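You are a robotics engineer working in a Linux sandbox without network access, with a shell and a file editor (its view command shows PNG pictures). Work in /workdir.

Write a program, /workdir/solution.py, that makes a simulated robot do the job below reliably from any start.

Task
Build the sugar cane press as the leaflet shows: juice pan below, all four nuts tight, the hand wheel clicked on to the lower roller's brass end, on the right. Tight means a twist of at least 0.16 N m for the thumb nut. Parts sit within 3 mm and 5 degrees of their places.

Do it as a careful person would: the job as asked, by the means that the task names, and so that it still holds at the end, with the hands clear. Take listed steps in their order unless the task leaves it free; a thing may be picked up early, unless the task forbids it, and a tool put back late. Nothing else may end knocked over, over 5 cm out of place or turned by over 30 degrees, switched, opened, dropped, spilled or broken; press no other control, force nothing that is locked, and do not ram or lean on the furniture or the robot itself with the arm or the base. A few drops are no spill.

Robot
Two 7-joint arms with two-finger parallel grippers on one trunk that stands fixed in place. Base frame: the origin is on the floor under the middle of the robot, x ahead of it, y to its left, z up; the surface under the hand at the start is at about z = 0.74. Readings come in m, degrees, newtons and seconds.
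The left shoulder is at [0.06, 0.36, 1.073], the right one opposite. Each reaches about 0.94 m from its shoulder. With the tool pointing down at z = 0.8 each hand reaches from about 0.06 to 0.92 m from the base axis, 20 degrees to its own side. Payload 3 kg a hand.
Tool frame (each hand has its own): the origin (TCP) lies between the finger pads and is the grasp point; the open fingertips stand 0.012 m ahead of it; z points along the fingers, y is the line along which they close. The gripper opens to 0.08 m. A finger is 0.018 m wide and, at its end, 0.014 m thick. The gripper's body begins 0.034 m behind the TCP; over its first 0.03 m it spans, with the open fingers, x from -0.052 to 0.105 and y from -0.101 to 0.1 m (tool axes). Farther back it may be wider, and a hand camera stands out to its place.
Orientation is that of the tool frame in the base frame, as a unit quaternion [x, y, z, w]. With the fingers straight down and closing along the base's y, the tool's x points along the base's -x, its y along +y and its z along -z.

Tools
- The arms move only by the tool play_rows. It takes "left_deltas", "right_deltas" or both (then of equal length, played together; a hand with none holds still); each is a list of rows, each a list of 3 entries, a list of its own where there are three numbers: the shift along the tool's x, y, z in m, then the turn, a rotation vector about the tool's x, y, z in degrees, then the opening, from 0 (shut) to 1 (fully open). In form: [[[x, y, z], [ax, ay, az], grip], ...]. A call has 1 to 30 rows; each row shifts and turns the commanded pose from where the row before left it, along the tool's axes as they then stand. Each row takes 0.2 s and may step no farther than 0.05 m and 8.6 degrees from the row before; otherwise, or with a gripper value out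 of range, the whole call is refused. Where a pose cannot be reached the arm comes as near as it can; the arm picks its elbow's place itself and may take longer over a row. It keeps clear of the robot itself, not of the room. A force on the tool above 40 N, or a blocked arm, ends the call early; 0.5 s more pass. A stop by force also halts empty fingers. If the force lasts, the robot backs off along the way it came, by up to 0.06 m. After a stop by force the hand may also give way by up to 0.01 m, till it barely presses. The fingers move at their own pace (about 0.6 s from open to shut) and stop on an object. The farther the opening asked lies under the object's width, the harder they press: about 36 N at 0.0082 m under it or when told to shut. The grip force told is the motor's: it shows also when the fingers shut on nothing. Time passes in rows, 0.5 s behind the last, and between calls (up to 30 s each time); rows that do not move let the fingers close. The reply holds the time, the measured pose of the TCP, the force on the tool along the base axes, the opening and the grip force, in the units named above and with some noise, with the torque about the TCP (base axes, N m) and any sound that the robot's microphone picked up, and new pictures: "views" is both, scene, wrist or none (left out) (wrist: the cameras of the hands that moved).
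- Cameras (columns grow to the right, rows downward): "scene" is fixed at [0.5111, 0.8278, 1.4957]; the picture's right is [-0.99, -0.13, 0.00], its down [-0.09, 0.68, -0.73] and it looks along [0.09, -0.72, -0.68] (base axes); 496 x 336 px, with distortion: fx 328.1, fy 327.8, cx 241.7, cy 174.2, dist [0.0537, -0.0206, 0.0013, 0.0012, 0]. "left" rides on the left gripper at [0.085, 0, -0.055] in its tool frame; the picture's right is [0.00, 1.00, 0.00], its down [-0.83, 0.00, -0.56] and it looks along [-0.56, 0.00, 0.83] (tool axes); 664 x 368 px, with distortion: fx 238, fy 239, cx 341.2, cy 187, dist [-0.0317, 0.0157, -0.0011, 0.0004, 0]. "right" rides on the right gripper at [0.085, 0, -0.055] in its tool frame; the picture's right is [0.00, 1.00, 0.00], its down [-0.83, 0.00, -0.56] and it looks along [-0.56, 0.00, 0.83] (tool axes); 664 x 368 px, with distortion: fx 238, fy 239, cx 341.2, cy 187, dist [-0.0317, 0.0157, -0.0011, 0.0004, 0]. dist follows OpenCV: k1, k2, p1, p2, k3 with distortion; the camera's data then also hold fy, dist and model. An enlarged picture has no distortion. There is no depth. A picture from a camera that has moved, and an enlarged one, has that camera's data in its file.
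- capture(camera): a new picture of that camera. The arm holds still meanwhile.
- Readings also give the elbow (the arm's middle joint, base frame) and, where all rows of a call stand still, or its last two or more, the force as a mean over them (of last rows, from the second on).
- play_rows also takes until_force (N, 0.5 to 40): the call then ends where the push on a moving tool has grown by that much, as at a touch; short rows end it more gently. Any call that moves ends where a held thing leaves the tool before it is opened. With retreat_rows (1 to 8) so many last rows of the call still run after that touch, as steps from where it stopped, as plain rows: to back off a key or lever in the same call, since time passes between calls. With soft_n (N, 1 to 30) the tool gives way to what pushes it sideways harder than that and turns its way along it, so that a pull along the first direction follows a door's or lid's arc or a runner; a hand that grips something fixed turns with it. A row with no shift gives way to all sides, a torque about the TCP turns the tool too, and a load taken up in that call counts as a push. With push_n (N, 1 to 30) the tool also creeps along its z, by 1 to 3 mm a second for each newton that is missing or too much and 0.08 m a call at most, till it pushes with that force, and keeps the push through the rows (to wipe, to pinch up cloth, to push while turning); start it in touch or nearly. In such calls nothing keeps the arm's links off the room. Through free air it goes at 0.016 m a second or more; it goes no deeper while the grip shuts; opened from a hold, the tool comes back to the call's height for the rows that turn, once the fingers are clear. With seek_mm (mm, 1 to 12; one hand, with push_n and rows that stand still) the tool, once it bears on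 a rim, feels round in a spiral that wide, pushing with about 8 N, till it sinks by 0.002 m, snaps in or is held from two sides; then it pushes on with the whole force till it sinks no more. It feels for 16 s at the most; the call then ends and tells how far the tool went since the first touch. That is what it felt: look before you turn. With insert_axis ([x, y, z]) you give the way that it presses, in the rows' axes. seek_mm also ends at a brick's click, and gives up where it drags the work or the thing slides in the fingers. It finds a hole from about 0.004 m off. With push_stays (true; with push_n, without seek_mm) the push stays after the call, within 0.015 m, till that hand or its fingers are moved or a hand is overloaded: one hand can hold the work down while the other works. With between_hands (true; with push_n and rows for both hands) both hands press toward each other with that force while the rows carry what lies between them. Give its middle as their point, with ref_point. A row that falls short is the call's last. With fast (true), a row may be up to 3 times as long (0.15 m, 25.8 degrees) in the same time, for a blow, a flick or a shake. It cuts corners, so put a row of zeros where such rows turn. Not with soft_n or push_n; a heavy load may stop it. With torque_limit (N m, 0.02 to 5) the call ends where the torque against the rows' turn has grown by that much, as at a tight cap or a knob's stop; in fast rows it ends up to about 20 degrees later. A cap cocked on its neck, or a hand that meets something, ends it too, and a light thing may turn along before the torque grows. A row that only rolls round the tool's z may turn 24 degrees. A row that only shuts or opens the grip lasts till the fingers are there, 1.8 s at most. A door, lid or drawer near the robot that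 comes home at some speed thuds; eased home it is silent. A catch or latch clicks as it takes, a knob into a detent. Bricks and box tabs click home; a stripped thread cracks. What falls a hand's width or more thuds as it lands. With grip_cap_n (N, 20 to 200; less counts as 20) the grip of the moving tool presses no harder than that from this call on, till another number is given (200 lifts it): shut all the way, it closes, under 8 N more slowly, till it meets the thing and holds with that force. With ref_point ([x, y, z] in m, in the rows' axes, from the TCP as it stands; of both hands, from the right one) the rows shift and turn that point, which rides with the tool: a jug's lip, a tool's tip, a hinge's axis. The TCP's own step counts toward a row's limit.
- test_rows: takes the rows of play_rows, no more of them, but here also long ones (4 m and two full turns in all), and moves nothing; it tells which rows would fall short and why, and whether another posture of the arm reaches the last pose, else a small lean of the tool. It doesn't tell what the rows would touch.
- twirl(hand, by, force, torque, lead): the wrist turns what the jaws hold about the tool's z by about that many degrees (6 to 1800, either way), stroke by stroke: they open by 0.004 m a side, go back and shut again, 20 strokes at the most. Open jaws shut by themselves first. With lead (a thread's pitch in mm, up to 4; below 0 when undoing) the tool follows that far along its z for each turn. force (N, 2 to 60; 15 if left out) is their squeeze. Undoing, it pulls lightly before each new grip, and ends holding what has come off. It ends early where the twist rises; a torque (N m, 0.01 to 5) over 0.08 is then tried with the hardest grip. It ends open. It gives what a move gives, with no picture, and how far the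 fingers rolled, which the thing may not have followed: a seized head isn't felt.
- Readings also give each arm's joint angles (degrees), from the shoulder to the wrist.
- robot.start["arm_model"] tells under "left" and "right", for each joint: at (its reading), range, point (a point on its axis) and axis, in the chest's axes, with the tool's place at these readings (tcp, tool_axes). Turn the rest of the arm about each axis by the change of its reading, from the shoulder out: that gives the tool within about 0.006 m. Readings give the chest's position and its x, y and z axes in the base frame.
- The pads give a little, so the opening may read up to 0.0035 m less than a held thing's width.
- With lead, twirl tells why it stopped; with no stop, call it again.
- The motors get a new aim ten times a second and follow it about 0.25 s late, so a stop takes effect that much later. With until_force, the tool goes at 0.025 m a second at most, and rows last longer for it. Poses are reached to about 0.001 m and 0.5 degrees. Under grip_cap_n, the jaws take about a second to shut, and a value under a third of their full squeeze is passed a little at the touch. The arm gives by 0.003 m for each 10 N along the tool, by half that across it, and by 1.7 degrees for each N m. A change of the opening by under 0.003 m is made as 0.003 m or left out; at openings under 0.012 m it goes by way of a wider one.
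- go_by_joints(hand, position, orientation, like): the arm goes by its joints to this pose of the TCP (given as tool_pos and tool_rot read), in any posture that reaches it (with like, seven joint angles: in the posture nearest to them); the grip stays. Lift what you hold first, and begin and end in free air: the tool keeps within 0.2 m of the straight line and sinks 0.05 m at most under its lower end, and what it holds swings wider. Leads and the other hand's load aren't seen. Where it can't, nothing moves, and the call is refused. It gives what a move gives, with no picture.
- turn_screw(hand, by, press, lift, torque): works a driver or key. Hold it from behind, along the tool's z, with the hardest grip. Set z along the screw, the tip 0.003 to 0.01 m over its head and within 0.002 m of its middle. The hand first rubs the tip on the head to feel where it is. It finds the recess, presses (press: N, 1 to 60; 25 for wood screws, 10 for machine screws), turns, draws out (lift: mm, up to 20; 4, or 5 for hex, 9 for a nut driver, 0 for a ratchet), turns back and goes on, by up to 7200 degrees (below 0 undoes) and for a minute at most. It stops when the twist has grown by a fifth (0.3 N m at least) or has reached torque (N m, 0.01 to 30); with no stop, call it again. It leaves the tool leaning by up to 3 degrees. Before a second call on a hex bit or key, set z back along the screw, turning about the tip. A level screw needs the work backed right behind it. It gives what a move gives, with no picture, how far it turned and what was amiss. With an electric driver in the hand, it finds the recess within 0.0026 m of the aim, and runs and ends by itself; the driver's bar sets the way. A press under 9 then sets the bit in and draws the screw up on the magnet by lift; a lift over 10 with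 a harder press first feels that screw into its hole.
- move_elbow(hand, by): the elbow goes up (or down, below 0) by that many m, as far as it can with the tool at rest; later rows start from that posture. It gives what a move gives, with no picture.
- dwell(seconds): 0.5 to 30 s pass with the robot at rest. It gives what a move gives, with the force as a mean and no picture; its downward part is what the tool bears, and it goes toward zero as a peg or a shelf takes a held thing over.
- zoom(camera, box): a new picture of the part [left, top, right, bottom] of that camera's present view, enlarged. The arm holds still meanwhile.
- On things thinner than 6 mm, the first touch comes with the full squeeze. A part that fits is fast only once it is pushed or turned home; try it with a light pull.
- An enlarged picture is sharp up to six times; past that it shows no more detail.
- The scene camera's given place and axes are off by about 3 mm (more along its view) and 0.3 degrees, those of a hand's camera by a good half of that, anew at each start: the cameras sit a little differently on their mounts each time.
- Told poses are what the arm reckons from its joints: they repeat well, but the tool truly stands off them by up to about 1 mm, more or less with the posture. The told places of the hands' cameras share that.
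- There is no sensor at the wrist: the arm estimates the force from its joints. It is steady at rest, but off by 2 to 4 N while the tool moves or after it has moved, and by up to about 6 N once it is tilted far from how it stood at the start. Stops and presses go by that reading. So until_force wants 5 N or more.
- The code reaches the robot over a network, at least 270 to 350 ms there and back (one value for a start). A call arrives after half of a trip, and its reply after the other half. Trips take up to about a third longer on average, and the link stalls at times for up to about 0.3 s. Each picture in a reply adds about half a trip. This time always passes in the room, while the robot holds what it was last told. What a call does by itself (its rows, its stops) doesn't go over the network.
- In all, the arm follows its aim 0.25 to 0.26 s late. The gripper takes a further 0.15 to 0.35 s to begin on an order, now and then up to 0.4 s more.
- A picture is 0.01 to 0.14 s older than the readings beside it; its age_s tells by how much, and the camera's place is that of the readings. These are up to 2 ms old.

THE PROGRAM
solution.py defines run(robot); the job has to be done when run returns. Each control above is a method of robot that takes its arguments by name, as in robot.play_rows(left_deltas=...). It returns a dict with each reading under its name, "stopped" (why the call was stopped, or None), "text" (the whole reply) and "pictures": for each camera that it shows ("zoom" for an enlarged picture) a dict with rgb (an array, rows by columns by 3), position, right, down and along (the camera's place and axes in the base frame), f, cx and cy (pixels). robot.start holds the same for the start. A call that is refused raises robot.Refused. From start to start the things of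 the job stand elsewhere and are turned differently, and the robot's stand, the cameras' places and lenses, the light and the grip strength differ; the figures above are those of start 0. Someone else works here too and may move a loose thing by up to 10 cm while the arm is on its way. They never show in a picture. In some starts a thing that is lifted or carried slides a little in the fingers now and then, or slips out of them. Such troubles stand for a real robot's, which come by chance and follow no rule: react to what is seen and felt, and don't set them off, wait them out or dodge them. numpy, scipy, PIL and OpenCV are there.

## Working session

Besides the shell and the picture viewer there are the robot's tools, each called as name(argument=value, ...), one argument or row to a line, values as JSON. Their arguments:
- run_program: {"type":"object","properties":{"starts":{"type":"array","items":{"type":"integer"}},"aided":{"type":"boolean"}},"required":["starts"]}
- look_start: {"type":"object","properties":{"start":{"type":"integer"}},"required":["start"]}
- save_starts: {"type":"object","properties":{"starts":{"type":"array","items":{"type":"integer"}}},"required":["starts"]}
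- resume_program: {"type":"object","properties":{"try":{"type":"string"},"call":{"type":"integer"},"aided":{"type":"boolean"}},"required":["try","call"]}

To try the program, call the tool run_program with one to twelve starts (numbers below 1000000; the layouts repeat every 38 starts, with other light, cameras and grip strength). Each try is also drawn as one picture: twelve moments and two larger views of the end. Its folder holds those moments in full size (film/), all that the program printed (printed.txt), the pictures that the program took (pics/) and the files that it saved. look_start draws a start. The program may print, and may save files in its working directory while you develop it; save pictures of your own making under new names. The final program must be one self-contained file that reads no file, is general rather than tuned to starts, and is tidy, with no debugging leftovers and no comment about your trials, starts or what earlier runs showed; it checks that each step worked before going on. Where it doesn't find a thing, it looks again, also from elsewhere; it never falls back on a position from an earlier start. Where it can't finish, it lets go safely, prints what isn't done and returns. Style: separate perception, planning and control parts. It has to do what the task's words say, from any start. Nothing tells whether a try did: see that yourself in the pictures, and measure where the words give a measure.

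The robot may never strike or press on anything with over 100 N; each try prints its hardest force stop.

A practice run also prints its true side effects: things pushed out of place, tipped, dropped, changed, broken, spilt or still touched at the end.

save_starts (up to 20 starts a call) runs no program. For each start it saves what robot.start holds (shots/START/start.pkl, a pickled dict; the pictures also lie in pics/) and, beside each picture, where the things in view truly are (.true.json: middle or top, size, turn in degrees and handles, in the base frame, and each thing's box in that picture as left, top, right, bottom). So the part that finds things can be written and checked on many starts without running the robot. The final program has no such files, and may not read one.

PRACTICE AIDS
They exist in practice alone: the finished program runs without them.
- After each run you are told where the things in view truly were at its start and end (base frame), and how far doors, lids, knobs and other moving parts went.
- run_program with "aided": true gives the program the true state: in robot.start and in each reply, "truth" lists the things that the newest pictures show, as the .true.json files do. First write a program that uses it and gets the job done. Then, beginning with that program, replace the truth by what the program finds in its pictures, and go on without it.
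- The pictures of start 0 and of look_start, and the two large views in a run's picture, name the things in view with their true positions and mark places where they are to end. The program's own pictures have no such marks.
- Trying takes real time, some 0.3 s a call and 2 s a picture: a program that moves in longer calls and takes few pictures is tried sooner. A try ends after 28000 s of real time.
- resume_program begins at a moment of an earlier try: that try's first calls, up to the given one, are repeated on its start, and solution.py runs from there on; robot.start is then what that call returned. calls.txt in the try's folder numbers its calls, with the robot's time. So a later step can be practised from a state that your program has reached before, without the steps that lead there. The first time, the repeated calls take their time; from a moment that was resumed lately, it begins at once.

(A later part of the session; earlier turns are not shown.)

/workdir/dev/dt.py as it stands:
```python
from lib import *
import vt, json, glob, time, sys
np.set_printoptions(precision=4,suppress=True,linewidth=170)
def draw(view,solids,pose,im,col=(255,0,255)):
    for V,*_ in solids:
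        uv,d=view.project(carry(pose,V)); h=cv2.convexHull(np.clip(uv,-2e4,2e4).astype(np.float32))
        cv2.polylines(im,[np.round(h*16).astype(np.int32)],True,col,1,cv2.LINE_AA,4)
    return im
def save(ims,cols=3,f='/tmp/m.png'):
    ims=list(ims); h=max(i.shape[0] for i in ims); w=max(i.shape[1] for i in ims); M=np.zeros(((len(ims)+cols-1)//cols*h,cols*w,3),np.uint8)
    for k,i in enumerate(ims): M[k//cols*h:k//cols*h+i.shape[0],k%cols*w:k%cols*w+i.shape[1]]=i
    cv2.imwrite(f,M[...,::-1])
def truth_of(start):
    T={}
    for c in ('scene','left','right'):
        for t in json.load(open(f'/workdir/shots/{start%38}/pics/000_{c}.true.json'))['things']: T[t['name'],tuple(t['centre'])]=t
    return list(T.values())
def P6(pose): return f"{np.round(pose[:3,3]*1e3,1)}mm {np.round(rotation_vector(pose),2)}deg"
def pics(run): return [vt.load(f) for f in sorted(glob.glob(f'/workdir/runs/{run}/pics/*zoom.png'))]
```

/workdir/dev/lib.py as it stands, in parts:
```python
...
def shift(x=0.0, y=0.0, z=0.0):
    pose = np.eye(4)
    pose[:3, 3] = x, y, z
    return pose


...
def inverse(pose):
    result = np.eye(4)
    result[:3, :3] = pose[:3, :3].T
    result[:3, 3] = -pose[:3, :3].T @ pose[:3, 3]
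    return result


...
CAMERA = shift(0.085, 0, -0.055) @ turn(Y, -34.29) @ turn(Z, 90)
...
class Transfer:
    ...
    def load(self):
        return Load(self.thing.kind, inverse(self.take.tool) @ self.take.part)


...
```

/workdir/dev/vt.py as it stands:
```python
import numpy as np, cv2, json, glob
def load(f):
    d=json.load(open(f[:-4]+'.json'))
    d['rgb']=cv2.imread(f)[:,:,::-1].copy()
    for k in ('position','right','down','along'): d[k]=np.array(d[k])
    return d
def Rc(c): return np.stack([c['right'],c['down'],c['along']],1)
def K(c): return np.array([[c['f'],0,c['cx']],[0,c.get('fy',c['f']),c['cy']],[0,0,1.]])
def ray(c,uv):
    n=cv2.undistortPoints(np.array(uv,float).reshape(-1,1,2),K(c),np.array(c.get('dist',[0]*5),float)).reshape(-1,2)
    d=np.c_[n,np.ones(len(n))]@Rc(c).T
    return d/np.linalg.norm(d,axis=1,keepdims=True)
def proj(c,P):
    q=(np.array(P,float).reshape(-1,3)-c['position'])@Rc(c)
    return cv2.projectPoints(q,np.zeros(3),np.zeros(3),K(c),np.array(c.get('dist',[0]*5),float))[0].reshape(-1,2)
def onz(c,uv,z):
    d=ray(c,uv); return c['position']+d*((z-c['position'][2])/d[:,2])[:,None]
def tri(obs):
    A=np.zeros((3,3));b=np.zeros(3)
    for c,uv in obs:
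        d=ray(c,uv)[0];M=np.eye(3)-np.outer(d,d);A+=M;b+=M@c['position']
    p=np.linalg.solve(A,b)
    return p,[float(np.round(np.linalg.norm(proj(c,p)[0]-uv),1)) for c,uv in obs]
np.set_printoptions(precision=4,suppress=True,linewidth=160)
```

View /tmp/m.png

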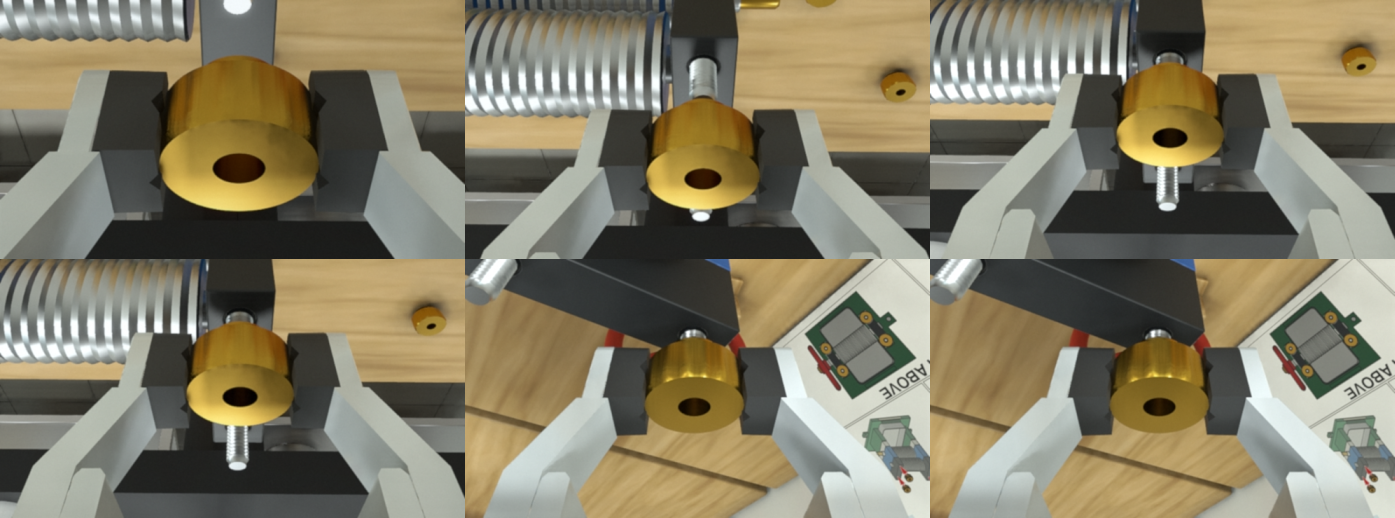

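```bash
cd /workdir/dev; python - <<'E'
from dt import *
import pickle
for s in (0,1,2,3,4,5,9,21):
    d=pickle.load(open(f'/workdir/shots/{s}/start.pkl','rb')); o=[]
    for h in ('left','right'):
        p=d['pictures'][h]; T=shift(*d[h+'_tool_pos']); T[:3,:3]=Rotation.from_quat(d[h+'_tool_rot']).as_matrix()
        C=shift(*p['position']); C[:3,:3]=Rotation.from_matrix(np.column_stack([p['right'],p['down'],p['along']])).as_matrix()
        o.append(P6(inverse(CAMERA)@inverse(T)@C)+f" f{p['f']:.0f}")
    print(s,*o)
print({k:v for k,v in p.items() if k!='rgb'}); print(d['left_tool_rot'],d['left_tool_pos'])
E
sed -n 1,12p ../runs/016_start0/printed.txt | cut -c1-200; cat ../runs/016_start0/pics/228_zoom.json; grep -E '^(189|191|203) ' ../runs/016_start0/log.txt | cut -c1-200
```

```text
0 [ 0.3 -0.4  0.4]mm [-0.03 -0.04  0.  ]deg f238 [0.6 0.1 0.1]mm [ 0.01 -0.   -0.03]deg f238
1 [-0.2 -0.5  0.1]mm [ 0.   -0.03  0.03]deg f238 [-0.3 -0.4 -0.6]mm [ 0.08 -0.05  0.05]deg f238
2 [ 0.4 -0.2  0.1]mm [ 0.04  0.04 -0.01]deg f238 [ 0.8 -0.2 -0.1]mm [ 0.    0.12 -0.03]deg f238
3 [ 0.5 -0.2  0.1]mm [0.07 0.02 0.04]deg f238 [ 0.9 -0.2  0.1]mm [ 0.03 -0.03  0.07]deg f238
4 [ 0.1 -0.4 -0.1]mm [ 0.16 -0.04 -0.12]deg f238 [ 0.2 -0.5 -0.3]mm [ 0.13 -0.02 -0.09]deg f238
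5 [ 0.6 -0.   0.2]mm [ 0.12  0.07 -0.07]deg f238 [0.3 0.4 0.4]mm [ 0.13  0.06 -0.04]deg f238
9 [ 0.3 -0.6 -0.1]mm [0.16 0.01 0.01]deg f238 [ 0.2 -1.  -0.5]mm [0.08 0.02 0.02]deg f238
21 [-0.4 -0.2  0.3]mm [ 0.14 -0.03  0.14]deg f238 [-0.6  0.   0.2]mm [ 0.16 -0.01  0.12]deg f238
{'position': array([ 0.5373, -0.2946,  1.1749]), 'right': array([-0.0002,  1.    ,  0.001 ]), 'down': array([ 0.8266, -0.0005,  0.5627]), 'along': array([ 0.5627,  0.001 , -0.8266]), 'f': 238.0, 'cx': 341.2, 'cy': 187.0, 'fy': 239.0, 'dist': array([-0.0317,  0.0157, -0.0011,  0.0004,  0.    ]), 'model': 'radial', 'age_s': 0.025}
[0.0, 1.0, 0.0, 0.0] [0.4471, 0.2606, 1.1281]
182 down pos [-0.7  0.7 -0.4] F [ 0.   1.  -1.4] M [-0.26, -0.13, -0.04] w 0.0396 J7 28.9 {'stopped': None, 'clock': 338.5, "right joints allow a turn about the tool's z of": [120.0, -270.0]}
183 corr pos [ 0.4  0.9 -0.6] F [-0.2  0.8 -1.3] M [-0.15, 0.04, -0.06] w 0.0396 J7 28.9 {'stopped': None, 'clock': 339.5, "right joints allow a turn about the tool's z of": [120.0, -270.0]}
184 corr pos [ 0.5 -0.2  0.7] F [-0.1  1.1 -1.6] M [-0.13, 0.09, 0.13] w 0.0396 J7 28.8 {'stopped': None, 'clock': 340.5, "right joints allow a turn about the tool's z of": [120.0, -270.0]}
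185 corr pos [-0.8 -0.6  0.6] F [ 0.2  1.6 -1.6] M [-0.37, 0.13, -0.11] w 0.0396 J7 28.8 {'stopped': None, 'clock': 341.6, "right joints allow a turn about the tool's z of": [120.0, -270.0]}
186 offset [-0.5944  0.5152  5.8983]
190 fit [-2.4619  0.1001  5.9785]
191 above pos [-0.4 -0.1  5.2] F [ 0.8 -0.4 -2.3] M [-0.18, 0.06, 0.03] w 0.0255 J7 -143.3 {'stopped': None, 'clock': 352.7, "right joints allow a turn about the tool's z of": [280.0, -70.0]}
193 touch pos [ 0.4 -0.6 -5.8] F [ 1.7 -0.7 -0.2] M [-0.04, 0.24, -0.1] w 0.0255 J7 -143.3 {'stopped': "stopped in row 7 (right hand): the force on the tool changed by as much as was asked; the comman
195 seek pos [ 0.4 -0.6 -5.8] F [ 0.8 -1.1 -0.1] M [-0.04, 0.18, -0.1] w 0.0255 J7 -143.2 {'stopped': 'stopped in row 5 (right hand): it sank and bears again, or is held from two sides; the commanded 
197 turn pos [ 0.2 -1.3 -5.8] F [-1.6 -2.4  5.3] M [-0.01, 0.33, -0.02] w 0.0255 J7 -86.7 {'stopped': None, 'clock': 362.3, "right joints allow a turn about the tool's z of": [220.0, -130.0]}
198 turn pos [-0.5 -1.2 -6.1] F [-0.4 -2.4  6.9] M [-0.07, 0.3, 0.0] w 0.0255 J7 -30.0 {'stopped': None, 'clock': 364.1, "right joints allow a turn about the tool's z of": [160.0, -190.0]}
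199 turn pos [-0.7 -0.5 -6.2] F [-0.3 -2.1  5.5] M [0.1, 0.29, -0.05] w 0.0255 J7 26.3 {'stopped': None, 'clock': 365.9, "right joints allow a turn about the tool's z of": [100.0, -250.0]}
{"position": [0.822, -0.022, 1.0177], "right": [-0.0018, -1.0, -0.0039], "down": [-0.8298, -0.0008, 0.5581], "along": [-0.5581, 0.0043, -0.8298], "f": 791.0, "cx": 332.7, "cy": -116.1, "age_s": 0.078}189 351.2 play_rows right 27 {} [0.7371, -0.0225, 0.9626] F [1.2, -0.1, -3.5] M [-0.19, 0.26, -0.03] w 0.0255 36.3 J [7.7, 48.7, 29.9, 66.9, -23.3, 69.9, -143.2]  
191 352.7 play_rows right 1 {} [0.737, -0.0216, 0.9467] F [0.8, -0.4, -2.3] M [-0.18, 0.06, 0.03] w 0.0255 35.9 J [7.6, 49.5, 29.6, 67.8, -23.7, 68.1, -143.3]  
203 370.6 dwell right 0 {'seconds': 0.5} [0.737, -0.0215, 0.9352] F [0.5, -1.8, 2.6] M [-0.15, 0.28, -0.02] w 0.0255 36.4 J [33.1, 46.7, -9.8, 69.0, 7.8, 64.5, 82.7]  
```

```bash
cd /workdir; wc -l src/*.py dev/*.py dev/*.sh; cat src/a_geometry.py
```

```text
    98 src/a_geometry.py
   197 src/b_parts.py
   449 src/c_perception.py
   511 src/d_planning.py
   117 src/e_control.py
   243 src/f_job.py
    18 dev/cal_frame.py
    43 dev/cal_parts.py
    29 dev/colstat.py
    19 dev/dt.py
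    80 dev/eng0.py
    84 dev/hooks.py
     5 dev/lastpics.py
    20 dev/layouts.py
  1615 dev/lib.py
    10 dev/mont.py
    51 dev/probe_lib.py
    17 dev/st.py
    20 dev/t_det.py
    31 dev/t_diag.py
    34 dev/t_lens.py
    40 dev/t_plan.py
    24 dev/t_plan2.py
    41 dev/t_plan3.py
    26 dev/t_why.py
    13 dev/top.py
    24 dev/vt.py
     4 dev/all.sh
     3 dev/build.sh
     3 dev/lg.sh
     2 dev/mk.sh
    10 dev/resume.sh
  3881 total
"""Builds the sugar cane press in the order of its leaflet.

Parts of this file: geometry, perception, planning, control and the job itself.
Lengths are in metres and angles in degrees; a pose is a 4 x 4 matrix.
"""
import functools
import itertools
from dataclasses import dataclass

import cv2
import numpy as np
from scipy.optimize import least_squares
from scipy.spatial import cKDTree
from scipy.spatial.transform import Rotation

# ============================================================================
# Geometry
# ============================================================================

X, Y, Z = np.eye(3)


def shift(x=0.0, y=0.0, z=0.0):
    pose = np.eye(4)
    pose[:3, 3] = x, y, z
    return pose


def turn(axis, degrees=1.0):
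    pose = np.eye(4)
    pose[:3, :3] = cv2.Rodrigues(np.radians(degrees) * np.asarray(axis, float))[0]
    return pose


def placed(pose, position):
    """The same orientation at another position."""
    pose = pose.copy()
    pose[:3, 3] = position
    return pose


def moved(pose, step):
    """The same orientation after a step in the base frame."""
    return placed(pose, pose[:3, 3] + step)


def inverse(pose):
    result = np.eye(4)
    result[:3, :3] = pose[:3, :3].T
    result[:3, 3] = -pose[:3, :3].T @ pose[:3, 3]
    return result


def carry(pose, points):
    return np.asarray(points, float) @ pose[:3, :3].T + pose[:3, 3]


def rotation_vector(matrix):
    return Rotation.from_matrix(matrix[:3, :3]).as_rotvec(degrees=True)


def angle_between(a, b):
    return np.degrees(np.arctan2(np.linalg.norm(np.cross(a, b)), np.dot(a, b)))


def distance(a, b):
    return np.linalg.norm(a[:3, 3] - b[:3, 3])


def swing(a, b):
    """The angle between two orientations."""
    return np.degrees(np.arccos(np.clip((np.sum(a[:3, :3] * b[:3, :3]) - 1) / 2, -1, 1)))


def blend(a, b, part):
    """The pose that lies that part of the way from a to b."""
    return placed(a @ turn(rotation_vector(inverse(a) @ b), part), a[:3, 3] + (b[:3, 3] - a[:3, 3]) * part)


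def bearing_of(vector):
    return np.degrees(np.arctan2(vector[1], vector[0]))


def wrap(degrees):
    return (degrees + 180.0) % 360.0 - 180.0


def box(x, y, z):
    """Corners of a box, given its two limits on each axis."""
    return np.array(list(itertools.product(x, y, z)), float)


def lathe(axis, profile, centre=(0, 0, 0), sides=32):
    """Corners of a convex round solid; profile lists (place on the axis, radius)."""
    u, v = np.roll(axis, 1), np.roll(axis, 2)
    angles = np.linspace(0, 2 * np.pi, sides, endpoint=False)
    circle = np.outer(np.cos(angles), u) + np.outer(np.sin(angles), v)
    return np.vstack([centre + axis * at + radius * circle for at, radius in profile])
```

```bash
cd /workdir; cat src/b_parts.py; cat src/e_control.py
```

```text
# ============================================================================
# The press and its parts
#
# Axes of the frame and of every seated part: x away from the robot, y to the
# left along the rollers, z up. The frame's origin lies on the table.
# ============================================================================

TABLE = 0.74
PLATE_TOP = 0.012
PEDESTAL_TOP = 0.070
STUD_TOP = 0.187
STUD_X, STUD_Y, STUD_RADIUS = 0.030, 0.062, 0.004
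BOTTOM_HEIGHT, SPACER_HEIGHT, CLAMP_HEIGHT = 0.022, 0.050, 0.032
LOWER_AXIS = PEDESTAL_TOP + BOTTOM_HEIGHT
UPPER_AXIS = LOWER_AXIS + SPACER_HEIGHT
CLAMP_TOP = UPPER_AXIS + CLAMP_HEIGHT
NUT_HEIGHT, NUT_RADIUS = 0.017, 0.0136
ROLLER_RADIUS, SHOULDER, BRASS_END = 0.022, 0.082, 0.102
RIM, RIM_TUBE, HUB_FACE, CAP_FACE = 0.053, 0.0065, 0.0135, 0.0165
PAN_X, PAN_Y, PAN_HEIGHT = 0.075, 0.049, 0.030
LEAFLET_WIDTH, LEAFLET_DEPTH, LEAFLET_HEIGHT = 0.42, 0.155, 0.265
SIDES = (-1, 1)


@dataclass(eq=False)
class Kind:
    """A sort of part: what a camera sees of it, and the room that it takes."""
    name: str
    count: int
    shade: str          # the colour by which it is searched for
    solids: list        # (corners of a convex piece, its colour)
    balls: np.ndarray   # rows of x, y, z, radius that cover its surface
    rests: list         # poses in which it can lie on the table, the usual ones first
    period: float       # turn about the vertical after which it looks the same
    size: float         # its narrow side as seen from above


@dataclass(eq=False)
class Thing:
    kind: Kind
    pose: np.ndarray
    sureness: float = 1.0
    seated: bool = False

    @property
    def position(self):
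        return self.pose[:3, 3]

    def balls(self):
        return carry_balls(self.pose, self.kind.balls)


def carry_balls(pose, balls):
    return np.column_stack([carry(pose, balls[:, :3]), balls[:, 3]])


def rod(start, end, radius, gap=0.004):
    count = int(np.linalg.norm(np.subtract(end, start)) / gap) + 2
    return np.column_stack([np.linspace(start, end, count), np.full(count, radius)])


def shell(x, y, z, gap=0.005):
    """Balls of no size over the faces of a box."""
    ticks = [np.linspace(low, high, int(abs(high - low) / gap) + 2) for low, high in (x, y, z)]
    grid = np.array(list(itertools.product(*ticks)))
    outer = np.isin(grid[:, 0], x) | np.isin(grid[:, 1], y) | np.isin(grid[:, 2], z)
    return np.column_stack([grid[outer], np.zeros(outer.sum())])


def stud_tip(x, y):
    profile = [(STUD_TOP - 0.013, 0.0041), (STUD_TOP - 0.001, 0.0041), (STUD_TOP, 0.0033)]
    return lathe(Z, profile, (x, y, 0), 16)


def make_frame():
    plate = (-0.088, 0.088), (-0.085, 0.085), (0, PLATE_TOP)
    solids, balls = [(box(*plate), "green")], [shell(*plate, gap=0.012)]
    for side in SIDES:
        pedestal = (-0.045, 0.045), (side * 0.052, side * 0.072), (PLATE_TOP, PEDESTAL_TOP)
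        lug = (-0.012, 0.012), (side * 0.085, side * 0.107), (0, 0.005)
        solids += [(box(*pedestal), "green"), (box(*lug), "green")]
        balls += [shell(*pedestal), shell(*lug)]
        for end in SIDES:
            x, y = end * STUD_X, side * STUD_Y
            solids.append((stud_tip(x, y), "grey"))
            balls.append(rod((x, y, PEDESTAL_TOP), (x, y, STUD_TOP - 0.003), STUD_RADIUS))
    return Kind("frame", 1, "green", solids, np.vstack(balls), [np.eye(4)], 180, 0.17)


def make_bearing(name, height, shade, notched_below, notched_above):
    top, across = height / 2, (-0.01, 0.01)
    waist = (-top + 0.007 * notched_below, top - 0.007 * notched_above)
    solids = [(box((end * 0.009, end * 0.042), across, (-top, top)), shade) for end in SIDES]
    solids.append((box((-0.009, 0.009), across, waist), shade))
    solids += [(lathe(Z, [(top, 0.00475)], (end * STUD_X, 0, 0), 24), "hole") for end in SIDES]
    balls = shell((-0.042, 0.042), across, (-top, top))
    return Kind(name, 2, shade, solids, balls, [shift(z=top)], 180, 0.02)


def make_roller(name, driven):
    """Polished flanks mirror the table, so the grey part is slimmer than the roller."""
    right = SHOULDER if driven else 0.076
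    solids = [(lathe(Y, [(-0.0495, 0.0185), (0.0495, 0.0185)], sides=16), "grey"),
              (lathe(Y, [(-right, 0.0065), (0.076, 0.0065)], sides=16), "grey")]
    balls = [rod((0, -0.072, 0), (0, 0.072, 0), 0.008)]
    for angle in range(0, 360, 20):
        balls.append(carry_balls(turn(Y, angle), rod((0, -0.05, ROLLER_RADIUS), (0, 0.05, ROLLER_RADIUS), 0, 0.007)))
    if driven:
        profile = [(-SHOULDER, 0.0055), (0.002 - BRASS_END, 0.0055), (-BRASS_END, 0.004)]
        solids.append((lathe(Y, profile, sides=16), "brass"))
        balls.append(rod((0, -0.076, 0), (0, 0.005 - BRASS_END, 0), 0.007))
    rests = [shift(z=0.030), shift(z=ROLLER_RADIUS)]
    return Kind(name, 1, "grey", solids, np.vstack(balls), rests, 180, 0.037)


def make_nut():
    top = NUT_HEIGHT / 2
    solids = [(lathe(Z, [(0.006 - top, NUT_RADIUS), (top - 0.001, NUT_RADIUS), (top, 0.0128)]), "brass"),
              (lathe(Z, [(-top, 0.009), (0.006 - top, 0.009)], sides=16), "brass"),
              (lathe(Z, [(top, 0.00425)], sides=24), "hole")]
    rim = lathe(Z, [(-0.003, 0.014), (top, 0.014), (top, 0.007), (-top, 0.009)], sides=16)
    return Kind("thumb nut", 4, "brass", solids, np.column_stack([rim, np.zeros(len(rim))]),
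                [shift(z=top)], 0, 0.027)


def make_wheel():
    section = lathe(X, [(0, RIM_TUBE)], (0, 0, RIM), 12)
    solids = [(np.vstack([carry(turn(Y, angle), section), carry(turn(Y, angle + 12), section)]), "red")
              for angle in range(0, 360, 12)]
    solids.append((lathe(Y, [(-0.012, 0.0125), (HUB_FACE, 0.0125)], sides=24), "red"))
    solids.append((lathe(Y, [(-0.012, 0.008), (-CAP_FACE, 0.008)], sides=24), "brass"))
    rim, web = lathe(Y, [(0, RIM)], sides=72), lathe(Y, [(0, 0.025), (0, 0.038)], sides=24)
    balls = np.vstack([np.column_stack([rim, np.full(len(rim), RIM_TUBE)]),
                       np.column_stack([web, np.full(len(web), 0.004)]),
                       rod((0, -0.004, 0), (0, 0.002, 0), 0.0135)])
    return Kind("hand wheel", 1, "red", solids, balls, [shift(z=0.065)], 180, 0.013)


def make_pan():
    top = PAN_HEIGHT / 2
    mouth = np.vstack([lathe(Z, [(top, 0.01)], (end * (PAN_X - 0.01), side * (PAN_Y - 0.01), 0), 16)
                       for end in SIDES for side in SIDES])
    balls = shell((-PAN_X, PAN_X), (-PAN_Y, PAN_Y), (-top, top))
    rim = (np.abs(balls[:, 0]) == PAN_X) | (np.abs(balls[:, 1]) == PAN_Y)
    return Kind("juice pan", 1, "grey", [(mouth, "grey")], balls[rim | (balls[:, 2] == -top)],
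                [shift(z=top)], 180, 0.098)


def make_leaflet():
    half = LEAFLET_WIDTH / 2
    corners = np.array([(x, y, z) for x, z in ((0, 0), (LEAFLET_DEPTH, LEAFLET_HEIGHT)) for y in (-half, half)])
    lines = [rod((0, y, 0), (LEAFLET_DEPTH, y, LEAFLET_HEIGHT), 0.004, 0.015) for y in np.linspace(-half, half, 29)]
    stand = [rod((0.19, y, 0), (0.19, y, 0.2), 0.01, 0.02) for y in (-half, half)]
    return Kind("leaflet", 1, "grey", [(corners, "grey")], np.vstack(lines + stand), [np.eye(4)], 360, 0.2)


FRAME = make_frame()
LEAFLET = make_leaflet()
PAN = make_pan()
BOTTOM = make_bearing("bottom bearing", BOTTOM_HEIGHT, "white", False, True)
SPACER = make_bearing("spacer bearing", SPACER_HEIGHT, "blue", True, True)
CLAMP = make_bearing("clamp bearing", CLAMP_HEIGHT, "black", True, False)
DRIVE_ROLLER = make_roller("drive roller", True)
PLAIN_ROLLER = make_roller("plain roller", False)
NUT = make_nut()
WHEEL = make_wheel()
BEARINGS = (BOTTOM, SPACER, CLAMP)
ROLLERS = (DRIVE_ROLLER, PLAIN_ROLLER)
LOOSE_KINDS = (PAN, WHEEL, *ROLLERS, *BEARINGS, NUT)

# What a part stands in at the start, in the part's own axes.
STANDS = {WHEEL: shell((-0.05, 0.05), (-0.035, 0.035), (-0.065, -0.031), gap=0.008),
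          **dict.fromkeys(ROLLERS, shell((-0.028, 0.028), (-0.06, 0.06), (-0.030, -0.017), gap=0.008))}

# The hand, in tool axes: the camera's mount, and boxes and rods round what can touch.
CAMERA = shift(0.085, 0, -0.055) @ turn(Y, -34.29) @ turn(Z, 90)
FLANGE = 0.207
HAND_BOXES = [
    ((-0.021, 0.021), (-0.103, 0.103), (-0.060, -0.034)),
    ((-0.029, 0.029), (-0.103, 0.103), (-0.150, -0.060)),
    ((-0.047, 0.047), (-0.047, 0.047), (-0.150, -0.100)),
    ((0.0, 0.092), (-0.030, 0.030), (-0.150, -0.108)),
    ((-0.053, -0.025), (-0.045, 0.045), (-0.086, -0.044)),
]
HAND_RODS = [
    ((0.093, -0.002, -0.067), (0.093, 0.002, -0.067), 0.019),
    ((0.084, 0, -0.073), (0.030, 0, -0.094), 0.0065),
    ((0, 0, -0.160), (0, 0, -0.240), 0.052),
]


def finger_boxes(opening):
    steps = (0.0095, 0.0145, (-0.010, 0.012)), (0.011, 0.021, (-0.017, -0.010)), (0.012, 0.027, (-0.034, -0.017))
    return [((-wide, wide), tuple(sorted((side * opening / 2, side * (opening / 2 + thick)))), along)
            for side in SIDES for wide, thick, along in steps]


# ============================================================================
# Control
# ============================================================================

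FULL_OPENING = 0.08
TOUCH = 7.0   # newtons at which a careful move stops


class Trouble(Exception):
    """A step went wrong; the job looks again and has another go."""


def rows_through(poses, opening):
    steps = [inverse(last) @ pose for last, pose in zip(poses, poses[1:])]
    grip = float(np.clip(opening / FULL_OPENING, 0, 1))
    return [[step[:3, 3].tolist(), rotation_vector(step).tolist(), grip] for step in steps]


class Hand:
    """Drives one arm with its gripper and its camera."""

    def __init__(self, robot, side, arm):
        self.robot, self.side, self.arm = robot, side, arm
        self.lens = robot.start["pictures"][side]
        self.read(robot.start)
        self.aim = self.pose            # the pose that the motors were last told
        self.opening = self.width       # as last asked for
        self.load = None
        self.correction = np.eye(4)     # from the camera's told place to its true one
        self.wood = None                # the table's tone in this camera
        self.frame = None               # the frame's pose as this hand sees it

    def read(self, reply):
        self.pose = shift(*reply[self.side + "_tool_pos"])
        self.pose[:3, :3] = Rotation.from_quat(reply[self.side + "_tool_rot"]).as_matrix()
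        self.joints = np.array(reply[self.side + "_joint angles"], float)
        self.force = np.array(reply[self.side + "_force"])
        self.width = reply[self.side + "_grip_width"]
        return reply

    # ---- Moving ----

    def play(self, poses, **options):
        """Goes through the poses; tells why it stopped early, or None."""
        strides = []
        for last, pose in zip([self.aim] + poses, poses):
            count = 1 + int(max(distance(last, pose) / 0.047, swing(last, pose) / 8.3))
            strides += [blend(last, pose, (index + 1) / count) for index in range(count)]
        while strides:
            batch, strides = strides[:30], strides[30:]
            rows = rows_through([self.aim] + batch, self.opening)
            reply = self.read(self.robot.play_rows(**{self.side + "_deltas": rows}, **options))
            if reply["stopped"] or distance(batch[-1], self.pose) > 0.008 or swing(batch[-1], self.pose) > 3:
                self.aim = self.pose
                return reply["stopped"] or "it fell short"
            # The readings scatter round the aim, so they correct it only by a part.
            self.aim = batch[-1] if strides else blend(batch[-1], self.pose, 0.2)
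        return None

    def can_reach(self, poses):
        """Asks the robot whether its arm follows the poses all the way."""
        rows = rows_through([self.aim] + poses[::-1][::len(poses) // 30 + 1][::-1], self.opening)
        return "would fall short" not in self.robot.test_rows(**{self.side + "_deltas": rows})["text"]

    def run_through(self, poses):
        stopped = self.play(poses)
        if stopped:
            raise Trouble(f"the {self.side} hand did not get through: {stopped}")

    def move(self, *poses, stride=0.03):
        """Goes in straight lines from pose to pose, with a halt at each corner."""
        legs = [glide(start, end, stride=stride)[1::2] + [end] for start, end in zip((self.aim,) + poses, poses)]
        self.run_through([pose for leg in legs for pose in leg][:-1])

    def travel(self, pose, room):
        """Goes to a pose round whatever is in the way; tells whether it found a way."""
        ways = routes(self.arm, room, self.joints, self.aim, pose, max(self.width, self.opening), self.load)
        for poses, _ in itertools.islice(ways, 4):
            if self.can_reach(poses):
                self.run_through(poses[1::2])
                return True
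        return False

    def feel(self, pose, force=TOUCH, stride=0.005):
        """Moves slowly toward a pose; tells whether it touched something on the way."""
        return self.play(glide(self.aim, pose, stride=stride)[1::2], until_force=force) is not None

    def set_opening(self, opening):
        self.opening = opening
        self.play([self.aim])

    def rest(self):
        self.read(self.robot.dwell(seconds=0.5))

    def twirl(self, **options):
        reply = self.read(self.robot.twirl(hand=self.side, **options))
        self.aim, self.opening = self.pose, self.width
        return reply

    # ---- Looking ----

    def view(self, points=None):
        """A picture of all that the camera sees, or an enlarged one round the points."""
        height, width = self.lens["rgb"].shape[:2]
        limits = np.array([0, 0, width, height])
        if points is not None:
            local = carry(inverse(self.pose @ CAMERA), points)
            pixels = local[:, :2] / np.maximum(local[:, 2:], 0.01) * self.lens["f"] + (self.lens["cx"], self.lens["cy"])
            pixels = np.clip(pixels, 0, (width, height))
            middle, half = (pixels.max(axis=0) + pixels.min(axis=0)) / 2, np.maximum(np.ptp(pixels, axis=0) / 2 + 18, 55)
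            limits = np.clip(np.concatenate([middle - half, middle + half]), 0, (width, height) * 2)
        picture = self.robot.zoom(camera=self.side, box=[int(limit) for limit in limits])["pictures"]["zoom"]
        if self.wood is None:
            self.wood = table_tone(picture["rgb"])
        return View(picture, self.correction, self.wood, self.width)
```

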